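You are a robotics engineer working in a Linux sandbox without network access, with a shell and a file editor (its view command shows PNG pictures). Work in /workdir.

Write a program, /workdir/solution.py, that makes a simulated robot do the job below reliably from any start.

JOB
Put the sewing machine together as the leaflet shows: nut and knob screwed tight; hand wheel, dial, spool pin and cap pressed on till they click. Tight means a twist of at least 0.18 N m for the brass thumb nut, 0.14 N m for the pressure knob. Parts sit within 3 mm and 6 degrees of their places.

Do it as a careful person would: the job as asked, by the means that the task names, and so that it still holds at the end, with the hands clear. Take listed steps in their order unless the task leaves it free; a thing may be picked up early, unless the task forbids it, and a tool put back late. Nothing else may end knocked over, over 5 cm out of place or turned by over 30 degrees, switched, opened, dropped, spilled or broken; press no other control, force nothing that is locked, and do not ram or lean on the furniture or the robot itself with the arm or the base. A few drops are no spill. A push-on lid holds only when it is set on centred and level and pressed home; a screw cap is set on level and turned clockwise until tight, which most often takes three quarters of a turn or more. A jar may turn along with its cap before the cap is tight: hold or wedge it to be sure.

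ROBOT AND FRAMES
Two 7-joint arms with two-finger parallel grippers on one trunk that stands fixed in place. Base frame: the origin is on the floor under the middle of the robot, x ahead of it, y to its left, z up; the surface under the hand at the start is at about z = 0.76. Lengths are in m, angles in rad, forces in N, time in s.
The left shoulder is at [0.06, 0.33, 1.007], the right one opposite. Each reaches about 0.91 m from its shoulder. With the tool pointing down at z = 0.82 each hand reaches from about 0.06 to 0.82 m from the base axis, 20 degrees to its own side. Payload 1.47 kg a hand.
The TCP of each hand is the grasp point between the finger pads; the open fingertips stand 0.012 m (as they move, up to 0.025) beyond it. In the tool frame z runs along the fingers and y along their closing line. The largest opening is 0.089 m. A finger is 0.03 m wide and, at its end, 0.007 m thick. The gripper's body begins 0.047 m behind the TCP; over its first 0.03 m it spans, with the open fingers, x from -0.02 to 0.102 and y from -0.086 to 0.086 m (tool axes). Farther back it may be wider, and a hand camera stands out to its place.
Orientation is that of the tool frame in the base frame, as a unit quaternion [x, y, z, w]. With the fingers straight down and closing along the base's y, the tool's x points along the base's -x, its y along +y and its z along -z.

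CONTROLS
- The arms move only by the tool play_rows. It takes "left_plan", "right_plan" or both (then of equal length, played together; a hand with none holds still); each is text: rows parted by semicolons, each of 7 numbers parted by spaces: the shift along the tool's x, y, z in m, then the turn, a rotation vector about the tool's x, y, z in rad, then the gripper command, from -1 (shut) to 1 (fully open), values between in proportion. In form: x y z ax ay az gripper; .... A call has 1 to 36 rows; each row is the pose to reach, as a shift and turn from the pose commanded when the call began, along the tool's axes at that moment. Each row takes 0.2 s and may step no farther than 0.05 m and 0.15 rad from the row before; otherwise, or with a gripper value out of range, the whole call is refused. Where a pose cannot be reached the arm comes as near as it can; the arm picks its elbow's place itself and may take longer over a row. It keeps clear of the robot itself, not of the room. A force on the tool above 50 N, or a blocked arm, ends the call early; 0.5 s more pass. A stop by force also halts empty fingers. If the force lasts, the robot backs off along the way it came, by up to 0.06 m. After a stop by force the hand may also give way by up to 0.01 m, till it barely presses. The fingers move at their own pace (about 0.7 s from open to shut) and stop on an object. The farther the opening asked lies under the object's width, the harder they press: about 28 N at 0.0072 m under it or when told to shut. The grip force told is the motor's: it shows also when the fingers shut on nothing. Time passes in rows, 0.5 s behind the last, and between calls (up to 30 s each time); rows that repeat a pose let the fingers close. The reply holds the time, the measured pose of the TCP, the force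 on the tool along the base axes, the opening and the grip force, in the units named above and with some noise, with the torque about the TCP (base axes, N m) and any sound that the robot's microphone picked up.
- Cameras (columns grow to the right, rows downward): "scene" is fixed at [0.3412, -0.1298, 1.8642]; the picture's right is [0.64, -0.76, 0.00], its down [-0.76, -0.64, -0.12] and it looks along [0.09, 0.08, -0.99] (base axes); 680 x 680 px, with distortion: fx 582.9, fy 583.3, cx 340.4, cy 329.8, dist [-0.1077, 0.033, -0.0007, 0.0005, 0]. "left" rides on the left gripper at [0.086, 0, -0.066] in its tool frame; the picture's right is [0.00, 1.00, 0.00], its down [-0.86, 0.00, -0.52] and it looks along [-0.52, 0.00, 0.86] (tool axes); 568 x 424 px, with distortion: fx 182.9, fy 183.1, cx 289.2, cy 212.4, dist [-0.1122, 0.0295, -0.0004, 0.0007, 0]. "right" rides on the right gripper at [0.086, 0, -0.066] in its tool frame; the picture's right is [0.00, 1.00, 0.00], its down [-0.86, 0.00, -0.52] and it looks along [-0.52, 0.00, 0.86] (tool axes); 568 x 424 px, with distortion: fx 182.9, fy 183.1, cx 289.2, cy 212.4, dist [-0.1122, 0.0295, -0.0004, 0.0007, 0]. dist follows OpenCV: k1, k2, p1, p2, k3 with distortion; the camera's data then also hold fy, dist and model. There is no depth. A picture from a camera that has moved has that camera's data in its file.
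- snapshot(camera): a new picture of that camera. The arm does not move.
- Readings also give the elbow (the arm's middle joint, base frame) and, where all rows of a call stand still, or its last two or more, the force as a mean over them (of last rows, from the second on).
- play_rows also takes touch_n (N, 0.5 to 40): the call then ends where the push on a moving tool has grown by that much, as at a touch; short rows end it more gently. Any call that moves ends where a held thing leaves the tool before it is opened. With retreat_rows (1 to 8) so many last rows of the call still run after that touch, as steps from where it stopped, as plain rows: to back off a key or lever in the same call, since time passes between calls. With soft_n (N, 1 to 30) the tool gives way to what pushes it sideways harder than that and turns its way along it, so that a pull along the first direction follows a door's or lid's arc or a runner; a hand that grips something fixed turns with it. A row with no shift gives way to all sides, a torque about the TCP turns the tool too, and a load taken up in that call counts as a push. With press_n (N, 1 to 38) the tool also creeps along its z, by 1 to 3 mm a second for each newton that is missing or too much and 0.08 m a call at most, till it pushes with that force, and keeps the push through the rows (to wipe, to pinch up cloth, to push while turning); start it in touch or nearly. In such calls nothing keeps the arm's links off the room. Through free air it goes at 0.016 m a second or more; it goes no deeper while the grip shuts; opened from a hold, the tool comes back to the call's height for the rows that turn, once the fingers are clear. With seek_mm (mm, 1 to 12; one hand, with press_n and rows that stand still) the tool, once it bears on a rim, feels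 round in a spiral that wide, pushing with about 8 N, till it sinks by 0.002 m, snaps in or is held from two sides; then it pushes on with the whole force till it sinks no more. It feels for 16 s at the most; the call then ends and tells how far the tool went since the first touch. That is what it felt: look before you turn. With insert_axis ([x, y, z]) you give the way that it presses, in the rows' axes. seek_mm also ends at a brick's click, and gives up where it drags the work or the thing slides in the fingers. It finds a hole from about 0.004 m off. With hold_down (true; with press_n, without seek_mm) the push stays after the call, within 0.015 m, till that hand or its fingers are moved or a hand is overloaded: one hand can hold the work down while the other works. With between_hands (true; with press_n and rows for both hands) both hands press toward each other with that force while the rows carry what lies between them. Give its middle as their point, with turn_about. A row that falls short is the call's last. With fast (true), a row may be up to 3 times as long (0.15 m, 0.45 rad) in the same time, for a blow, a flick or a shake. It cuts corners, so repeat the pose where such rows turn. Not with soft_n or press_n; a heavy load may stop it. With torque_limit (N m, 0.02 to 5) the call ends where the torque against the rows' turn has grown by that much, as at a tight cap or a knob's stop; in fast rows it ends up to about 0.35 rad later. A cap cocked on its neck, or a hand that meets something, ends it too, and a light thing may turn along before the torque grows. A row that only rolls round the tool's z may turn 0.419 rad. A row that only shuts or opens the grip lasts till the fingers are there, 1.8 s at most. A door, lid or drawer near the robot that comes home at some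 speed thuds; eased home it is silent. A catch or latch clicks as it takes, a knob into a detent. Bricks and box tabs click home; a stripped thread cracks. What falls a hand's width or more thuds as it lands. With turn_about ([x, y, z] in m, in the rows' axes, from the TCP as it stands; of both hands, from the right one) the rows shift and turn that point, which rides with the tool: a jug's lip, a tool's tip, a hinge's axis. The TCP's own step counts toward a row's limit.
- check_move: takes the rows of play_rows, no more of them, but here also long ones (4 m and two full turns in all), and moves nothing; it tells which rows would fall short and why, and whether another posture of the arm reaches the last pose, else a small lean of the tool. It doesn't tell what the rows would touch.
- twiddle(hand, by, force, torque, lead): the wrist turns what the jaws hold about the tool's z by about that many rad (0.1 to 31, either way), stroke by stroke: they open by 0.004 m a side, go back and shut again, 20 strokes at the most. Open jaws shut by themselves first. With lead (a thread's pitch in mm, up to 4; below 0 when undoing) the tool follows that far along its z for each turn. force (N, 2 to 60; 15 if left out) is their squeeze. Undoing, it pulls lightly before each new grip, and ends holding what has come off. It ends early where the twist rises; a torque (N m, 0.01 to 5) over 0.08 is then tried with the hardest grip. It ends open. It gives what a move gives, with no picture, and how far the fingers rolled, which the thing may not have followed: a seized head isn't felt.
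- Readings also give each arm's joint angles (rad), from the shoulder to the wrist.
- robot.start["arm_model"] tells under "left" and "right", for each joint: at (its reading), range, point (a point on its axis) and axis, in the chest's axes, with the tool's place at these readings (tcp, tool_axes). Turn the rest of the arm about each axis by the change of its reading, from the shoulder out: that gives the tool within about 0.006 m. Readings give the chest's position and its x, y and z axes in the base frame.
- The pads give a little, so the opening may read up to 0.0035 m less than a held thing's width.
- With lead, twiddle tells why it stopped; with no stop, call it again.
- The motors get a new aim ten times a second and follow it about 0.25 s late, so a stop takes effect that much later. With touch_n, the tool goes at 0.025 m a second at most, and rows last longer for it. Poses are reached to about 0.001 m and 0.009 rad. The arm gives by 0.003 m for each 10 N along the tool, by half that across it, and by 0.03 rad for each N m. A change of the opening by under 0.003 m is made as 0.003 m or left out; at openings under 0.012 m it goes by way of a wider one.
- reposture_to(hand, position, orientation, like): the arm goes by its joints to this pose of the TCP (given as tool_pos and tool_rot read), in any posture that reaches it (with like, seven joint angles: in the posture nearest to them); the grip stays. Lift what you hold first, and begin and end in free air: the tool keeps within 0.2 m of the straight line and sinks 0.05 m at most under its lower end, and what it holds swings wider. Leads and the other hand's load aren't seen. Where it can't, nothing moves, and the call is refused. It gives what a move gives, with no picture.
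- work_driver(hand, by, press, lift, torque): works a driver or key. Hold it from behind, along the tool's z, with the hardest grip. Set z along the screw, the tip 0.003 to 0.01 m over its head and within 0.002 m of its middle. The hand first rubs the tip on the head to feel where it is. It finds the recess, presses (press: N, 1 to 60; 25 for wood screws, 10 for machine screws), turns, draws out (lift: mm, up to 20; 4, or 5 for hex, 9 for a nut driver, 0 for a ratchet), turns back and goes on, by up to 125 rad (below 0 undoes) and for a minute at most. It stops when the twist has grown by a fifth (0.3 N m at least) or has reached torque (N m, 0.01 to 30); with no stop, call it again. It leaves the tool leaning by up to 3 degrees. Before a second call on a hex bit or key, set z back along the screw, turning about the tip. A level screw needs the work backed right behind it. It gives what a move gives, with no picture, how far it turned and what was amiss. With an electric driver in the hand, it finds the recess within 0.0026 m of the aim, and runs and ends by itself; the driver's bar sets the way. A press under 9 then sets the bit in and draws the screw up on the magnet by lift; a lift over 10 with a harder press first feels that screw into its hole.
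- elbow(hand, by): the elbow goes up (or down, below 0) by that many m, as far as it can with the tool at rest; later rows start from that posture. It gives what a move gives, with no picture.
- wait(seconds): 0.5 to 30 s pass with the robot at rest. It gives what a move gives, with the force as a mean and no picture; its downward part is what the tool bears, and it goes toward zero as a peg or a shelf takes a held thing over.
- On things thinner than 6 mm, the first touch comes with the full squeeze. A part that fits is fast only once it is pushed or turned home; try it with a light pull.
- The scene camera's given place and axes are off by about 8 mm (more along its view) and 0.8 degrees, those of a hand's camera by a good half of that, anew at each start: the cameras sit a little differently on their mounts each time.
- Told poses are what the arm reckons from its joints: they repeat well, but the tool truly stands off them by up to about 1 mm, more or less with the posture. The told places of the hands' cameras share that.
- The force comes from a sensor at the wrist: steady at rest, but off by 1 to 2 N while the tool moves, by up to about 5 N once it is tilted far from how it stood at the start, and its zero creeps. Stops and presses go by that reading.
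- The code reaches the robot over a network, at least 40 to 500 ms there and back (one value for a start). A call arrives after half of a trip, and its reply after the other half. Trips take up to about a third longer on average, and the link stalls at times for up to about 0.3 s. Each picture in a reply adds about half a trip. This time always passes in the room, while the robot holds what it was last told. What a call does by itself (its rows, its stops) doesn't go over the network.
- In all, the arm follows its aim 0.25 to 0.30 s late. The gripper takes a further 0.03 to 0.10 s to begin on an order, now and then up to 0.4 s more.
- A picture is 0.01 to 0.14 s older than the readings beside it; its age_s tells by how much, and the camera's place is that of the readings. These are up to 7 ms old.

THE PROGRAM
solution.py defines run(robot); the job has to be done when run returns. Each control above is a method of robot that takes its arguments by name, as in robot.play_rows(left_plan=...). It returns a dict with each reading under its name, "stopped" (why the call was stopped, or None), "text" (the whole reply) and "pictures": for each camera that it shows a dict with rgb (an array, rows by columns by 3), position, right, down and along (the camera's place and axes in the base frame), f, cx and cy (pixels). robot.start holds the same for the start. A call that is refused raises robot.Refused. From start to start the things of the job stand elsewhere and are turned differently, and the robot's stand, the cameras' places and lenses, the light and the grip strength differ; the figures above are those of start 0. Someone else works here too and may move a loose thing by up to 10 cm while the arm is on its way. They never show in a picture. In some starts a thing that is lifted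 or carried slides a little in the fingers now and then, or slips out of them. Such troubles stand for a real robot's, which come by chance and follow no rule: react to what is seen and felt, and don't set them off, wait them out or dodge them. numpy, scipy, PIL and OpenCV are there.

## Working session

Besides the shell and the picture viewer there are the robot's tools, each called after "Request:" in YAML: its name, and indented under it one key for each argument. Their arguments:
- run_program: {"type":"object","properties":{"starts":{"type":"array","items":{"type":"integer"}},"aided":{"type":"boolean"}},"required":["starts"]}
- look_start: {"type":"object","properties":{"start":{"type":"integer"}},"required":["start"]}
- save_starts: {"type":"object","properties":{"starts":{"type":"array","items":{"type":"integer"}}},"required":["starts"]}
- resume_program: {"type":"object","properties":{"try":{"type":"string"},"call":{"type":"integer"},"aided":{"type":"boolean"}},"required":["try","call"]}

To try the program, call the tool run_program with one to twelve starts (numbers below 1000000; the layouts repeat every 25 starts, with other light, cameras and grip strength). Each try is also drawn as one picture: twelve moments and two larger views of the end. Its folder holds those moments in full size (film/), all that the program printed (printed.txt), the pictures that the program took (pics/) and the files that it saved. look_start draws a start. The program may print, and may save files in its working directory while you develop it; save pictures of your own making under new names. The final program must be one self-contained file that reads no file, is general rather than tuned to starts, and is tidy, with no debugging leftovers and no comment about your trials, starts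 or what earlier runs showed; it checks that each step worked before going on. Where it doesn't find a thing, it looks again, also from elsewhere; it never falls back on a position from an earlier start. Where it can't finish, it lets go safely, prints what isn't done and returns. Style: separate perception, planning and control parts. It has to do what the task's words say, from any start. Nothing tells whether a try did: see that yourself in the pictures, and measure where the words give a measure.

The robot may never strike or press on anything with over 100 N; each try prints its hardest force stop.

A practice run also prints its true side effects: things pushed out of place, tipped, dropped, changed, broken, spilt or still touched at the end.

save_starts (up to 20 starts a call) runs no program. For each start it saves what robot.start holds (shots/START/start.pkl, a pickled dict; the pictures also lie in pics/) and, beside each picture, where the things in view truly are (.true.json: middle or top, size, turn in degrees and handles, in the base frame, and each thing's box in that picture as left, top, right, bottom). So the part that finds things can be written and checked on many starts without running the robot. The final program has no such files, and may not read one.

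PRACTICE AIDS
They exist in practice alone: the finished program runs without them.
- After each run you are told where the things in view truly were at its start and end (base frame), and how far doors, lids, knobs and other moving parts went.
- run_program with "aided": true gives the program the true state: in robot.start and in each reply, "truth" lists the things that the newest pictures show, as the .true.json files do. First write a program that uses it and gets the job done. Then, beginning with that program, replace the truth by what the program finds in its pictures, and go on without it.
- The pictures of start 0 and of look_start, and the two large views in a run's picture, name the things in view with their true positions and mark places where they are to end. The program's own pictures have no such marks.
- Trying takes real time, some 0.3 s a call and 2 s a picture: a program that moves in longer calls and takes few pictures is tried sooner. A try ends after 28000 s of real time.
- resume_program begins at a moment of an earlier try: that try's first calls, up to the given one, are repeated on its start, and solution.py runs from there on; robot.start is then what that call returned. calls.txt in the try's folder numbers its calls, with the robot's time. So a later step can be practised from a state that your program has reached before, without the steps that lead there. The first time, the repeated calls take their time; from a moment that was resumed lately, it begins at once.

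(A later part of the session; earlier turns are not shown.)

```bash
cd /workdir/dev; sed -n 1,330p p5_job.py
```

```text
# =============================================================================
# 5. The job
# =============================================================================

SURVEY_SPOTS = ((-0.15, 0.08), (-0.15, 0.33), (0.13, 0.36), (0.15, 0.14))
BRACE_SPOTS = grid([-46], [-112, -70, 0, 35, 125], [BED_HEIGHT / MM]) * MM
ATTEMPTS = 12
SEARCHES = 2
FIRM = 19.0    # a push that makes both the spool pin and its cap click
SEARCH_ORDER = ("machine arm", "top cover", "needle plate", "hand wheel", "tension dial", "felt pad", "cotton reel",
                "brass thumb nut", "bobbin case", "spool cap", "pressure knob", "feed dog", "lower bobbin",
                "winder bobbin", "needle bar", "spool pin")


class Assembler:
    """Carries out the leaflet."""

    def __init__(self, robot):
        self.robot = robot
        self.world = World()
        self.hands = [Hand(robot, side) for side in HANDS]
        self.active = None
        for hand, other in zip(self.hands, self.hands[::-1]):
            hand.neighbour = other.berth

    def headroom(self):
        """The world's solids, and the space in which unseen things may stand."""
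        unseen = Shape().box((-300, 340), (-520, 520), (0, 38))
        unseen.box((340, 800), (-900, 900), (0, 300))
        for side in (-1, 1):
            unseen.box((-250, 800), sorted((560 * side, 900 * side)), (0, 300))
        return self.world.solids() + unseen.solids.at(self.world.kit)

    def partner(self, hand):
        return next(other for other in self.hands if other is not hand)

    def use(self, hand):
        """Gets the other hand out of this one's way."""
        if hand is not self.active:
            self.partner(hand).go(self.partner(hand).rest, self.world.solids())
            self.active = hand

    def look_at(self, hand, target, distances, earlier=(), yaws=None, ignoring=()):
        """A picture of the target from the best place that the hand can get to, in a list that
        is empty if there is no such place."""
        self.use(hand)
        solids = self.headroom()
        eyes = [view.eye for view in earlier]
        for _, tool in zip(range(4), viewpoints(hand, target, solids, distances, eyes, yaws, self.world.solids(*ignoring))):
            try:
                hand.go(tool, solids if room(solids, hand.aim, hand.width) > 0.005 else self.world.solids())
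                return [hand.look()]
            except Trouble:
                debug("look", sys.exc_info()[1])
                continue
        return []

    def nearest_hand(self, point):
        return min(self.hands, key=lambda hand: np.linalg.norm(hand.kinematics.shoulder - point)
                   - 0.05 * (hand is self.active))

    # --- getting to know the place ---

    def find_bed(self):
        scene = View(self.robot.start["pictures"]["scene"], Camera())
        self.world.rack_up(find_kit(self.world, [scene] + [hand.first_view for hand in self.hands]))

    def calibrate(self, hand, leading):
        """Learns how the hand's camera sits from pictures of the bed taken all round, and the
        bed's height from a light touch.  The leading hand's frame becomes the common one."""
        world, camera = self.world, hand.camera
        well = np.array([-0.008, 0.06, BED_HEIGHT])
        views = self.look_at(hand, carry(world.kit, well), (0.24, 0.3))
        if leading:
            world.rack_up(align_bed(world, views))
        outward = carry(world.kit, well) - hand.kinematics.shoulder
        side = np.sign(np.cross(outward, hand.pose[:3, 0])[2])
        for yaw in math.atan2(-outward[1], -outward[0]) + side * np.array([130, 65, 0, -65, -130]) * DEG:
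            views += self.look_at(hand, carry(world.kit, well), (0.15, 0.18, 0.22), views[1:], yaw + np.array([0, -15, 15]) * DEG)
        if len(views) < 4:
            raise Trouble("the bed can't be seen from enough sides")
        others = world.solids("bed")
        bed = fit_mount(world.bed, world.kit, views, well, others)
        debug("cal0", hand.side, bed[:3, 3] / MM, mmdeg(difference(camera.mount, np.eye(4))), Match(world.bed, bed, views, others).edges)
        if Match(world.bed, bed, views, others).edges < PLAUSIBLE:
            camera.mount = np.eye(4)
            raise Trouble("the bed was not made out")
        bed = frame(bed[:3, 3] + Z * self.touch_bed(hand, bed), turn_between(bed[:3, 2], Z) @ bed[:3, :3])
        views += self.survey(hand)
        bed = fit_pose(world.bed, bed, views, slack((5, 5, 0.02), (0.01, 0.01, 2)), others, (3, 2, 1.2, 0.8, 0.7), camera=camera)
        if leading:
            world.rack_up(bed)
        else:
            camera.base = frame(world.kit[:3, 3] - bed[:3, 3])
            hand.aim = camera.base @ hand.aim
        camera.white = measure_white(world, views)
        match = Match(world.bed, world.kit, views, others)  # dev
        debug("cal1", hand.side, mmdeg(difference(bed, np.eye(4))), mmdeg(difference(camera.mount, np.eye(4))), match.edges, match.paint, camera.white)
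        return views

    def touch(self, hand, tool, solids):
        """Sets the shut fingertips down toward the tool pose.  Returns how far above it they came to rest."""
        if hand.width > 0.005:
            hand.spread(0.001, self.world.solids())
        hand.go(shifted(tool, Z * 0.015), solids)
        hand.feel(shifted(tool, -Z * 0.01), 2.0, 2 * MM)
        return hand.ahead(tool, Z)

    def touch_bed(self, hand, bed):
        """How far the bed's top lies above its place in that pose."""
        solids = self.world.solids()
        height = self.touch(hand, plan_touches(hand, [carry(bed, np.array([-0.02, 0.01, BED_HEIGHT]))], solids)[0], solids)
        hand.move(shifted(hand.aim, Z * 0.055), 1.0)
        hand.spread(FULL_OPENING, solids)
        if height < -9 * MM:
            raise Trouble("the bed was not felt")
        return height

    def survey(self, hand, earlier=()):
        """Pictures of all the table on this hand's side, from elsewhere than the earlier ones."""
        side, views = np.sign(hand.kinematics.shoulder[1]), []
        for x, y in SURVEY_SPOTS:
            spot = carry(self.world.kit, np.array([x, y * side, 0.02]))
            near = [view for view in earlier if np.linalg.norm(view.eye - spot) < 0.32]
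            views += self.look_at(hand, spot, (0.22, 0.26, 0.3), near, ignoring=self.world.parts)
        return views

    def take_stock(self, views):
        """Finds every part in the pictures, the easily told ones first."""
        world, search = self.world, Search(self.world, views)
        for part in world.parts.values():
            if part.rack is not None:
                others = world.solids(part.name)
                match = follow_part(part, part.pose, best_views(views, carry(part.pose, part.middle), others, 4), others)
                debug("rack", part.name, match.grade, match.length, mmdeg(difference(match.pose, part.pose)))
                part.pose = tidy_pose(part, match.pose) if match.grade > PLAUSIBLE else None
        for count, fallen, least in ((6, 0, LIKELY), (10, 4, 0.52)):
            for part in (world.parts[name] for name in SEARCH_ORDER):
                if part.pose is None:
                    matches = search.matches(part, count, fallen, 0.54)
                    part.pose = matches[0].pose if matches and matches[0].grade > least else None
                    debug("stock", part.name, fallen, np.array([m.grade for m in matches]), part.pose is not None and truth(part, part.pose))
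        for part in world.parts.values():
            if part.pose is None and part.rack is not None:
                part.pose = world.kit @ part.rack

    # --- finding a part ---

    def close_ups(self, part, pose, views, count):
        """Adds near pictures of the part, from other sides."""
        middle = carry(pose, part.balance)
        distances = max(0.125, 1.9 * part.radius) * np.array([1, 1.2, 1.45, 1.75])
        hand = self.nearest_hand(middle)
        for _ in range(count):
            views = views + self.look_at(hand, middle + Z * 0.008, distances, views, ignoring=[part.name])
        return views

    def examine(self, part, seen):
        """Looks closely at where the part is thought to be.  Tells whether it is there, and adds
        the pictures to those seen."""
        world, guesses = self.world, [part.pose]
        views = self.close_ups(part, part.pose, [], 2)
        if not views:
            raise Trouble("it can't be looked at")
        if np.linalg.norm(world.seat_offset(part)) < 0.03:
            seat = world.goal(part)
            follow_machine(world, views)
            if np.linalg.norm((world.goal(part) - seat)[:3, 3]) > 2 * MM:
                guesses.append(world.goal(part) @ inverse(seat) @ part.pose)
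        others = world.solids(part.name).near(part.pose[:3, 3], 0.4)

        def best_match():
            return max((levelled(part, follow_part(part, guess, views, others), views, others) for guess in guesses),
                       key=lambda match: match.evidence)

        match = best_match()
        if match.grade < SURE + 0.04 or 0.2 < abs(match.pose[2, 2]) < 0.9999 and part.small:
            views = self.close_ups(part, part.pose, views, 1)
            match = best_match()
        for upright in (True, False):
            if match.grade < LIKELY + 0.04:
                other = identify(world, part, carry(guesses[-1], part.middle), views, upright)
                match = other if other.evidence > match.evidence and world.allows(part, other.pose) else match
        if world.at_seat(part, match.pose):
            least = 0.6 if part.blends else FAINT
        else:
            match = grounded(world, part, right_way_up(world, part, match, views, others), views, others)
            least = 0.5 if world.at_rack(part, match.pose) else PLAUSIBLE
        debug("examine", part.name, len(views), match.grade, match.edges, match.paint, match.length, truth(part, match.pose))
        part.pose = match.pose if match.grade > least else None
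        seen += views
        return part.pose is not None

    def locate(self, part):
        """Makes sure where the part is.  If it is not where it was last seen, tries its seat or
        rack, and then searches the table."""
        world, last, views = self.world, part.pose, []
        if last is not None and self.examine(part, views):
            return
        first = self.active if last is None else self.nearest_hand(last[:3, 3])
        for hand in [None] + 2 * sorted(self.hands, key=lambda hand: hand is not first):
            views += self.survey(hand, views) if hand else []
            matches = Search(world, views).matches(part, *((12, 5) if hand else (3, 2))) if views else []
            debug("search", hand and hand.side, np.array([m.grade for m in matches]))
            guesses = [match.pose for match in matches[:3] if match.grade > (FAINT if hand else 0.52)]
            if hand is None:
                guesses += [world.goal(part)] * part.offered + ([] if part.rack is None else [world.kit @ part.rack])
            for part.pose in guesses:
                if self.examine(part, views):
                    return
        raise Missing("it was not found")

    def misplacement(self, part):
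        """How far the part is from its seat, as a share of what is allowed."""
        goal, poses = self.world.goal(part), same_poses(part, part.pose)
        tilt = min(angle_between(pose[:3, 2], goal[:3, 2]) if part.round else np.linalg.norm(difference(pose, goal)[3:])
                   for pose in poses)
        shift = np.linalg.norm(carry(part.pose, part.middle) - carry(goal, part.middle))
        debug("misplacement", part.name, (carry(part.pose, part.middle) - carry(goal, part.middle)) / MM, tilt / DEG)
        return max(shift / (3 * MM), tilt / (6 * DEG))

    def pat(self, part):
        """Tells by the height of its top whether a part lies in its seat, and rubs it in if it
        rests on the seat's edge."""
        world, goal = self.world, self.world.goal(part)
        top = carry(goal, Z * part.hull[:, 2].max())
        hand, solids = self.nearest_hand(top), world.solids(part.name)
        self.use(hand)
        tool = plan_touches(hand, [top], solids)[0]
        for offset in [(goal - part.pose)[:3, 3] * [1, 1, 0], 2 * MM * X, -2 * MM * X, None]:
            height = self.touch(hand, tool, solids)
            debug("pat", part.name, height / MM, offset)
            if not MM < height < 7 * MM or offset is None:
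                break
            hand.rub(offset)
        hand.move(shifted(hand.aim, Z * 0.03))
        return -2 * MM < height < MM

    def is_fitted(self, part):
        """Finds the part, and tells whether it sits in its place and is fast."""
        world = self.world
        if part.blends and part.offered and part.pose is not None and world.at_seat(part, part.pose) and self.pat(part):
            part.pose = world.goal(part)
            return True
        self.locate(part)
        allowed = 1.5 if part.clicks else 0.85
        if allowed < self.misplacement(part) < 2 * allowed:
            self.locate(part)
        if self.misplacement(part) > allowed:
            part.fast = not (part.clicks or part.twist)
            return False
        return part.fast

    # --- carrying a part ---

    def grasp(self, part, transfer):
        world, hand = self.world, transfer.hand
        self.use(hand)
        others = world.solids(part.name).near(part.pose[:3, 3], 0.4)
        hand.spread(transfer.take_opening, world.solids())
        tool = transfer.start @ transfer.hold
        hand.go(shifted(tool, way_out(tool) * 0.035), world.solids())
        match = settle(part, transfer.start, [hand.look()], others, slack((2, 2, 0.1), (0.1, 0.1, 0.1 if part.round else 1)))
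        debug("hover", match.grade, match.length, mmdeg(difference(match.pose, transfer.start)), truth(part, match.pose))
        if match.grade < 0.42 and match.length > 40:
            raise Mishap("it has moved")
        tool, part.handled = match.pose @ transfer.hold, True
        hand.move(shifted(tool, way_out(tool) * 0.025))
        if hand.feel(tool, 4.0, 3 * MM) and np.linalg.norm(hand.pose[:3, 3] - tool[:3, 3]) > 2 * MM:
            raise Trouble("the fingers met something on the way")
        hand.play([tool] * 2)
        hand.shut()
        debug("shut", hand.width / MM, transfer.width / MM, hand.force, mmdeg(difference(hand.pose, tool)), hand.reply[hand.side + "_grasp_force"])
        if not -5 * MM < hand.width - transfer.width < 2.5 * MM:
            raise Trouble("the fingers did not close on it")
        pose = shifted(match.pose, -carry(inverse(hand.pose), tool[:3, 3])[1] * hand.pose[:3, 1])
        view = hand.look()
        square = np.allclose(squared(part, pose), pose, atol=0.003) and not well_seen(part)
        match = settle(part, pose, [view], others, slack((0.7, 0.7, 0.1), 0.02 if square else 1.0))
        debug("gripped", match.grade, match.length, mmdeg(difference(match.pose, pose)), truth(part, match.pose))
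        pose = revised(part, pose, match, [view], others)
        pictured = pose if well_seen(part) else settle_load(part, hand.pose, pose, view, others).pose
        hand.grip, hand.pictured_grip = inverse(hand.pose) @ pose, inverse(hand.pose) @ pictured
        hand.load, hand.held_width, part.pose = part, hand.width, None

    def lift(self, hand, stroke):
        goal = shifted(hand.aim, stroke)
        if hand.feel(goal, 25.0, 5 * MM):
            self.let_go(hand, hand.width + 0.006)
            raise Trouble("it is stuck")
        self.check_load(hand)

    def check_load(self, hand):
        """Looks at how the part now sits in the fingers."""
        part, view = hand.load, hand.look()
        others = self.world.solids().near(hand.pose[:3, 3], 0.3)
        match = follow_load(part, hand.pose, hand.pictured_grip, view, others)
        debug("load", hand.width / MM, match.grade, match.length, mmdeg(difference(inverse(hand.pose) @ match.pose, hand.pictured_grip)), truth(part, match.pose))
        pictured = inverse(hand.pose) @ revised(part, hand.pose @ hand.pictured_grip, match, [view], others)
        hand.grip, hand.pictured_grip = pictured @ inverse(hand.pictured_grip) @ hand.grip, pictured
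        debug("   now", truth(part, hand.pose @ hand.grip))
        return view

    def let_go(self, hand, opening):
        """Opens the fingers and draws them off what they held."""
        if hand.load:
            hand.load.pose, hand.load = hand.pose @ hand.grip, None
        hand.open(opening)
        hand.move(shifted(hand.aim, way_out(hand.aim) * 0.03), 0.4)

    def put_down(self, hand, pose, opening, height=0.025):
        """Lowers the held part till it stands in that pose, and lets go."""
        hand.go(shifted(pose, Z * height) @ inverse(hand.grip), self.world.solids())
        self.check_load(hand)
        tool = pose @ inverse(hand.grip)
        hand.move(shifted(tool, Z * (height - 0.017)))
        hand.feel(shifted(tool, -Z * 0.006), 2.5, 1.5 * MM)
        self.let_go(hand, opening)

    # --- fitting a part ---

    def line_up(self, part, transfer):
        """Carries the part to just before its place.  Returns the tool's pose with the part home."""
        world, hand = self.world, transfer.hand
        axis = world.goal(part)[:3, 2]
        hand.go(shifted(transfer.end, axis * (part.depth + 0.012)) @ inverse(hand.grip), world.solids())
        view = self.check_load(hand)
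        base = "machine arm" if "machine arm" in world.carriers(part) else "bed"
```

```bash
cd /workdir/dev; sed -n 331,600p p5_job.py; cat z_run.py; cat q_dev.py; cat clean.py
```

```text
        match = follow_assembly(world, base, [view], slack((0.7, 0.7, 0.1), 0.01), part.shape.solids.at(hand.pose @ hand.grip))
        debug("machine", base, match.grade, match.length, mmdeg(difference(match.pose, world.pose(base))))
        seen = match.pose @ inverse(world.pose(base)) if match.grade > FAINT else np.eye(4)
        home = seen @ transfer.end @ inverse(hand.grip)
        if match.grade > PLAUSIBLE and np.linalg.norm((seen @ transfer.end - transfer.end)[:3, 3]) > 2.5 * MM:
            world.move("bed", seen @ world.pose("bed"))
            transfer.end = seen @ transfer.end
        hand.trim(shifted(home, axis * (part.depth + 0.004)))
        return home

    def slide_home(self, part, hand, home, axis):
        """Feels the part onto its seat, or as far as its thread or catch.  Where it meets an
        edge, a part that goes over a post or would swing in the fingers is tapped down all round;
        else, or if that fails, the hand feels for the way in a spiral.  Tells whether the part
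        got there."""
        short = part.thread + 1.5 * MM if part.twist else (4.5 * MM if part.clicks else 1.5 * MM)
        if part.pivots and not hand.enter(home, axis, part.depth, 1.5):
            if not hand.peck(home, axis, hand.ahead(home, axis), PECKS * (2.2 if part.round else 1), 1.5):
                return False
        left = hand.advance(home, axis, short)
        if part.on_post and left > max(short, part.depth - 3 * MM) and hand.peck(home, axis, left, PECKS, 4.0):
            left = hand.advance(home, axis, short)
        for width in (4 * MM, 6 * MM):
            if left > short and not (part.on_post and part.clicks) and not (part.pivots and left > part.depth - 0.035):
                hand.seek(axis, width)
                debug("seek", mmdeg(difference(hand.pose, home)), hand.force, hand.reply["stopped"])
                left = hand.advance(home, axis, short)
        beside = np.linalg.norm(np.cross((hand.pose - home)[:3, 3], axis))
        near_enough = part.depth - 3 * MM if part.clicks else min(short + 2.5 * MM, part.depth / 2)
        return hand.ahead(home, axis) < max(short, near_enough) and beside < (8 * MM if part.pivots else 5.5 * MM)

    def thread_on(self, part, hand, home, axis):
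        """Eases a part over the spool pin, which a small push from the side would spring from its
        catch.  Tells whether the part got as far as its seat or its own catch."""
        narrows, mouth = part.depth - 12 * MM, part.depth - 3 * MM
        left = hand.ease(home, axis, narrows)
        for offset in PECKS:
            if left > mouth:
                hand.play([shifted(hand.aim, axis * 5 * MM)] * 2)
                hand.trim(shifted(home, axis * (left + 2 * MM) + offset))
                left = hand.ease(home, axis, narrows)
        return left < (mouth if part.clicks else 4 * MM)

    @contextlib.contextmanager
    def machine_held(self, hand):
        """Has the other hand hold the bed down for the while, if it can get there."""
        helper, solids = self.partner(hand), self.world.solids()
        helper.neighbour = hand.body()
        try:
            for tool in plan_touches(helper, carry(self.world.pose("bed"), BRACE_SPOTS), solids, (0, 15 * DEG, 30 * DEG))[:30:5]:
                with contextlib.suppress(Trouble):
                    if abs(self.touch(helper, tool, solids)) < 6 * MM:
                        helper.hold_down(16)
                        debug("brace", helper.side, carry(inverse(self.world.kit), tool[:3, 3]) / MM, tool[:3, 2], helper.force, helper.reply["stopped"])
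                        break
                debug("no brace", helper.reply["stopped"], mmdeg(difference(helper.pose, tool)))
            hand.update(helper.reply)
            yield
        finally:
            if helper.pose[2, 3] < TRAVEL_HEIGHT:
                helper.play(line_between(helper.aim, shifted(helper.aim, Z * 0.02), 0.005))
            helper.go(helper.rest, solids)
            helper.neighbour = hand.berth

    def press_home(self, part, hand, home, axis):
        """Presses the held part on, and tells whether it clicked or else proves fast.  A push
        from the side would tip or shift the machine; a push on the cap goes on past the click,
        so that the pin under it is home too."""
        with self.machine_held(hand) if part.sideways else contextlib.nullcontext():
            hand.press(axis, FIRM if part.delicate else 0, 30, max(hand.ahead(home, axis), 0) + 9 * MM)
            if hand.clicked() and (part.delicate or not hand.popped()):
                return True
            hand.sounds = ""
            return hand.held_fast(axis)

    def press_pin(self, part, hand):
        """Presses the spool pin back into its catch with the fingertips, on its tip or on the cap."""
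        world, solids = self.world, self.world.solids()
        top = max((carry(world.goal(other), Z * other.hull[:, 2].max()) for other in (part, world.parts[part.carrier])),
                  key=lambda point: point[2])
        self.touch(hand, plan_touches(hand, [top], solids)[0], solids)
        hand.press(Z, FIRM, FIRM, 6 * MM)
        hand.move(shifted(hand.aim, Z * 0.03))

    def screw_tight(self, part, hand, home):
        """Turns the part down its thread till the twist rises, and stays up on a second try."""
        hand.load, part.pose = None, hand.pose @ hand.grip
        start, axis, turned = hand.pose, home[:3, 2], 0.0
        way = np.clip((home - start)[:3, 3] @ axis + MM, 0, part.thread)
        for _ in range(9):
            rolled, tight = hand.twiddle(9, 1.5 * part.twist, part.pitch)
            turned += rolled
            debug("twiddle", turned, mmdeg(difference(hand.pose, start)), hand.reply["stopped"], hand.sounds)
            if tight and rolled < 1:
                part.pose = self.world.goal(part)
                return True
            sunk = min(turned / (2 * math.pi) * part.pitch, way)
            axes = turn_between(hand.pose[:3, 2], start[:3, 2]) @ hand.pose[:3, :3]
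            hand.move(frame(start[:3, 3] + sunk * start[:3, 2], axes), 0.3)
            hand.raise_elbow()
        return False

    def seat(self, part, transfer, in_place):
        """Brings the held part home, makes it fast and lets go.  A part that won't go in or
        won't click is drawn back and lined up anew."""
        hand, goal, part.offered = transfer.hand, self.world.goal(part), True
        axis, fast = goal[:3, 2], False
        for _ in range(3):
            if in_place:
                home = shifted(hand.pose, -axis * carry(inverse(goal), (hand.pose @ hand.grip)[:3, 3])[2])
            else:
                home = self.line_up(part, transfer)
            hand.sounds, in_place = "", False
            if (self.thread_on if part.delicate else self.slide_home)(part, hand, home, axis):
                debug("seated", (lambda m: (m.grade, m.length, mmdeg(difference(m.pose, transfer.end)), truth(part, m.pose)))(settle(part, hand.pose @ hand.grip, [hand.look()], self.world.solids(), slack(1, 4))))
                fast = not part.clicks or self.press_home(part, hand, home, axis)
                if fast:
                    break
            if hand.feel(shifted(hand.aim, axis * (part.depth + 0.012 - hand.ahead(home, axis))), 15.0):
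                break
        else:
            raise Trouble("it would not go in")
        if part.twist:
            part.fast = self.screw_tight(part, hand, home)
        elif part.delicate and not part.clicks and hand.popped():
            hand.press(axis, 0, FIRM, 5 * MM)
        if transfer.cramped and not (part.clicks or part.twist):
            hand.play([shifted(hand.aim, axis * 1.5 * MM)] * 2)
        self.let_go(hand, transfer.leave_opening)
        if part.clicks:
            part.fast = fast and (part.delicate or not hand.popped())
            part.pose = self.world.goal(part) if part.fast else part.pose
        if part.delicate and hand.popped():
            self.press_pin(part, hand)

    def straighten(self):
        """The clamped arm can still be swung a little on its post, as by the push on the dial.
        If so, nudges its head back over the needle plate."""
        world, arm = self.world, self.world.parts["machine arm"]
        for nudges_left in range(3, -1, -1):
            if not world.clamped() or abs(world.swing()) < 1.5 * MM:
                return
            head = carry(arm.pose, HEAD)
            hand, views = self.nearest_hand(head), []
            for _ in range(2):
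                views += self.look_at(hand, head - Z * 0.03, (0.17, 0.2, 0.24), views, ignoring=world.parts)
            follow_machine(world, views)
            if nudges_left and abs(world.swing()) > 1.5 * MM:
                way, solids = -np.sign(world.swing()) * arm.pose[:3, 0], world.solids()
                tool = plan_touches(hand, [carry(arm.pose, HEAD) - way * 0.053], solids)[0]
                hand.spread(0.001, solids)
                hand.go(shifted(tool, Z * 0.04), solids)
                hand.move(tool)
                hand.shove(way, abs(world.swing()))
                hand.play(line_between(hand.aim, tool, 0.004) + line_between(tool, shifted(tool, Z * 0.05)))

    def plan(self, part, shunned, in_place):
        """shunned: the hands and tool poses with which the work on this part came to nothing."""
        nearest = self.nearest_hand(part.pose[:3, 3])
        hands = [(hand, 1.0 * (hand is not self.active) + (3.0 if part.sideways else 0.5) * (hand is not nearest)
                  + 2.0 * sum(failed is hand for failed, _ in shunned)) for hand in self.hands]
        tools = [tool for _, tool in shunned]
        transfer, final = plan_move(self.world, part, hands, tools, in_place)
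        if transfer is None and angle_between(part.pose[:3, 2], Z) < 25 * DEG:
            part.pose = squared(part, part.pose)
            transfer, final = plan_move(self.world, part, hands, tools, in_place)
        if transfer is None:
            raise Trouble("there is no way to hold it")
        return transfer, final

    def install(self, part):
        """Works on a part till it is seen to be fitted."""
        shunned, in_place, trouble, searches = [], False, None, 0
        for _ in range(ATTEMPTS):
            transfer = None
            try:
                if trouble:
                    self.recover()
                trouble = None
                if self.is_fitted(part):
                    self.world.note_fitted(part)
                    return
                beside, before = self.world.seat_offset(part)
                in_place = not (in_place or part.fast) and beside < 3 * MM and before < part.depth + MM
                transfer, final = self.plan(part, shunned, in_place)
                debug("plan", transfer.hand.side, final, in_place, transfer.cost, transfer.hold[:3, 3] / MM, turn_vector(transfer.hold[:3, :3] @ DOWN) / DEG)
                self.grasp(part, transfer)
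                if not (in_place and final):
                    self.lift(transfer.hand, transfer.lift)
                if final:
                    self.seat(part, transfer, in_place)
                else:
                    self.put_down(transfer.hand, transfer.end, transfer.leave_opening)
            except Trouble as caught:
                debug("TROUBLE", part.name, caught)
                trouble, searches = caught, searches + isinstance(caught, Missing)
                if searches == SEARCHES:
                    break
                if transfer and not isinstance(trouble, Mishap):
                    shunned.append((transfer.hand, (transfer.end if transfer.hand.load else transfer.start) @ transfer.hold))
        raise Trouble(f"{part.name}: {trouble or 'it does not stay in its place'}")

    def work_on(self, part):
        """One step of the leaflet."""
        self.install(part)
        try:
            self.straighten()
        except Trouble:
            debug("TROUBLE straighten", sys.exc_info()[1])
            self.recover()

    def recover(self):
        """Gets the working hand empty and clear after a mishap."""
        hand = self.active
        if hand.load and not hand.lost_load():
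            part = hand.load
            pose = plan_setting_aside(self.world, hand)
            deep = part.slender and self.world.at_rack(part, pose)
            try:
                self.put_down(hand, pose, hand.width + 0.008, 0.025 + deep * part.depth)
                return
            except Trouble:
                if hand.load and not hand.lost_load():
                    hand.feel(shifted(hand.aim, -Z * 0.3), 3.0, 5 * MM)
        if hand.load:
            part, pose = hand.load, hand.pose @ hand.grip
            drop = carry(pose, part.hull)[:, 2].min() - self.world.floor(carry(pose, part.middle)[None])[0]
            hand.load, part.pose = None, shifted(pose, -Z * drop)
        if hand.holding():
            hand.open(hand.width + 0.008)
        if room(self.world.solids(), hand.aim, hand.width) < 0.015:
            hand.play(line_between(hand.aim, shifted(hand.aim, way_out(hand.aim) * 0.03)))

    def prepare(self):
        self.find_bed()
        views = []
        for hand in self.hands[::-1]:
            try:
                views += self.calibrate(hand, not views)
            except Trouble:
                debug("TROUBLE", sys.exc_info()[1])
                self.recover()
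                views += self.calibrate(hand, not views)
        self.take_stock(views)

    def inspect(self):
        """Looks the finished machine over, and takes up any part that seems amiss."""
        world, arm = self.world, self.world.parts["machine arm"]
        views = self.close_ups(arm, arm.pose, [], 3)
        follow_machine(world, views)
        for part in world.parts.values():
            match = follow_part(part, part.pose, views, world.solids(part.name), 2 * MM)
            debug("inspect", part.name, match.grade, match.length)
            if match.length > 100 and match.grade < FAINT:
                part.fitted = False
                self.install(part)

    def withdraw(self):
        """Leaves both hands empty and clear of the work."""
        for _ in range(3):
            try:
                if self.active:
                    if self.active.load or self.active.holding():
                        self.recover()
                    self.active.go(self.active.rest, self.world.solids())
                return
            except Trouble:
                self.active.play(line_between(self.active.aim, shifted(self.active.aim, Z * 0.05)), touch_n=10)


def run(robot):
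    assembler = Assembler(robot)
    parts = assembler.world.parts.values()
    try:
        assembler.prepare()
        for part in parts:
            assembler.work_on(part)
        assembler.inspect()
        print("The sewing machine is put together.")
    except Exception as trouble:
        print(f"Could not finish ({trouble}). Not fitted:", ", ".join(part.name for part in parts if not part.fitted))
    assembler.withdraw()


# ---- dev harness ----
import pickle, time, sys, types, os, json, traceback
class _G: robot=None; n=0; truth=[]; t=0; views=[]; tag=''; drop=None; drops={}
def debug(*a):
    print(f'[{_G.n} t{_G.t:.0f} c{time.process_time():.0f}]',*[np.round(x, 2) if isinstance(x, (float, np.ndarray)) else x for x in a], flush=True)
def mmdeg(d): return np.round(np.r_[d[:3]*1e3,d[3:]/DEG],1)
_NAME={'cotton reel':'pink cotton reel','lower bobbin':'pink bobbin','winder bobbin':'pink bobbin'}
def truth(part,pose):
    c=carry(pose,part.middle); T=[t for t in _G.truth or [] if t['name']==_NAME.get(part.name,part.name)]
    mine=f'at {np.round(c*1e3,1)} tilt {angle_between(pose[:3,2],Z)/DEG:.1f}'
    if not T: return mine
    t=min(T,key=lambda t:np.linalg.norm(t['centre']-c)); return mine+f' ERR {np.round((c-t["centre"])*1e3,1)} true tilt {t["tilt"]}'
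class Proxy:
    def __getattr__(s,name):
        if name.startswith('__'): raise AttributeError(name)
        f=getattr(_G.robot,name)
        if name in('start','Refused'): return f
        def call(**k):
            if (time.process_time()>1500 or _G.n>1700) and not getattr(_G,'capped',0): _G.capped=1; raise RuntimeError('CAP')
            key=name=='play_rows' and _G.drop and _G.drop[0].side+'_plan'
            if key and key in k and _G.drop[0].load:
                rows=k[key].split(';'); i=max(int((_G.drop[1]-_G.t)/.2),0)
                if i<len(rows) and 'press_n' not in k:
                    h=_G.drop[0]; _G.drop=None; op=min(2*(h.width+.008)/FULL_OPENING-1,1); pose=' '.join(rows[i].split()[:6])
                    k={key:';'.join(rows[:min(i,35)]+[f'{pose} {op:.4f}'])}; r=f(**k); _G.n+=1
                    debug('FORCED DROP',h.load.name,np.array(r[h.side+'_tool_pos']))
                    k={key:';'.join(['0 0 0 0 0 0 -1']*4)}
            r=f(**k); _G.n+=1; _G.t=r.get('t',_G.t)
            if name=='snapshot':
                tr=r.get('truth'); _G.truth=tr if isinstance(tr,list) else []
            with open('trace.txt','a') as o:
                o.write(f'#{_G.n} {name} '+str({a:(b if not a.endswith('plan') else f"{b.count(';')+1} rows .. "+b.split(';')[-1]) for a,b in k.items()})+'\n'+('' if name=='snapshot' else r['text'])+'\n')
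            return r
        return call
_view=Hand._view
def _v(self,reply,trust):
    v=_view(self,reply,trust); v.n=_G.n; v.truth=_G.truth; v.side=self.side; v.load=self.load and self.load.name; v.grip=self.grip; f=open('views.bin','ab'); pickle.dump({k:(vars(x) if k=='blockers' else x) for k,x in vars(v).items() if k!='camera'},f); f.close(); return v
Hand._view=_v
_lift=Assembler.lift
def _l(self,hand,stroke):
    _G.drop=None; name=hand.load.name
    if _G.drops.get(name,0)>0 and _G.final: _G.drops[name]-=1; _G.drop=(hand,_G.t+_G.rng.uniform(2,8.5))
    _lift(self,hand,stroke)
Assembler.lift=_l
_plan=Assembler.plan
def _p(self,*a):
    r=_plan(self,*a); _G.final=r[1]; _G.drop=None; return r
Assembler.plan=_p
_recover=Assembler.recover
def _r(self):
    _recover(self); _G.save('recovered')
Assembler.recover=_r
class _U(pickle.Unpickler):
    def find_class(s,m,n): return globals()[n] if n in globals() and m in(__name__,'solution','__main__','builtins') and n not in('object','list','dict','set') else super().find_class(m,n)
def run(robot):
    np.set_printoptions(precision=2,suppress=True,linewidth=200)
    if __name__ not in sys.modules or not hasattr(sys.modules[__name__],'Assembler'): sys.modules[__name__]=types.SimpleNamespace(**globals())
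    _G.robot=robot; cfg=json.loads(CFG)
    def save(tag): pickle.dump((a,_G.n),open(f'state_{_G.n}.pkl','wb')); debug('== checkpoint',tag)
    _G.save=save; start=int(os.getcwd().split('start')[-1]); _G.rng=np.random.default_rng(start)
    _G.drops={k:int(v)+(_G.rng.random()<v%1) for k,v in cfg.get('drops',{}).items()}
    try:
        if 'arm_model' not in robot.start or robot.start.get('t',0)>1:
            a,_G.n=_U(open('/workdir/runs/'+cfg['state'],'rb')).load()
            for new in kit_parts():
                old=a.world.parts.pop(new.name); new.pose,new.fitted,new.fast,new.handled,new.offered=old.pose,old.fitted,old.fast,old.handled,old.offered; a.world.parts[new.name]=new
            a.world.board,a.world.bed=board_shape(),bed_shape()
            for h,o in zip(a.hands,a.hands[::-1]): h.neighbour=Shape().box((-90, 140), (-115, 115), (-350, 60)).solids.at(o.rest)+Shape().cylinder((*o.kinematics.shoulder[:2] / MM, 0), 130, (600, 1300)).solids
        else:
            a=Assembler(Proxy()); a.prepare(); save('prepared')
        for part in a.world.parts.values():
            if not part.fitted and part.name not in cfg.get('skip',[]) and all(n=='bed' or a.world.parts[n].fitted for n in a.world.carriers(part)):
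                debug('=====',part.name)
                try: a.work_on(part); save(part.name)
                except Trouble:
                    if not cfg.get('drops'): raise
                    debug('GAVE UP',part.name,sys.exc_info()[1]); a.withdraw(); save('gave up'); cfg['until']=cfg.get('until') or 'spool cap'
            if part.name==cfg.get('until'): break
        else: a.inspect(); debug('ALL DONE')
    except Exception: traceback.print_exc(file=sys.stdout,limit=-3)
    try: a.withdraw()
    finally:
        pickle.dump((a,_G.views),open('views.pkl','wb')); print(' '*2500)
import glob,re,py_compile
src=''.join(open(f).read() for f in sorted(glob.glob('/workdir/dev/p[0-9]*.py')))+open('/workdir/dev/z_run.py').read()
out=[l for l in src.split('\n') if not l.lstrip().startswith('debug(') and not l.rstrip().endswith('# dev')]
open('/workdir/dev/clean_solution.py','w').write('\n'.join(out))
py_compile.compile('/workdir/dev/clean_solution.py',doraise=True); print(len(out),'lines')
```

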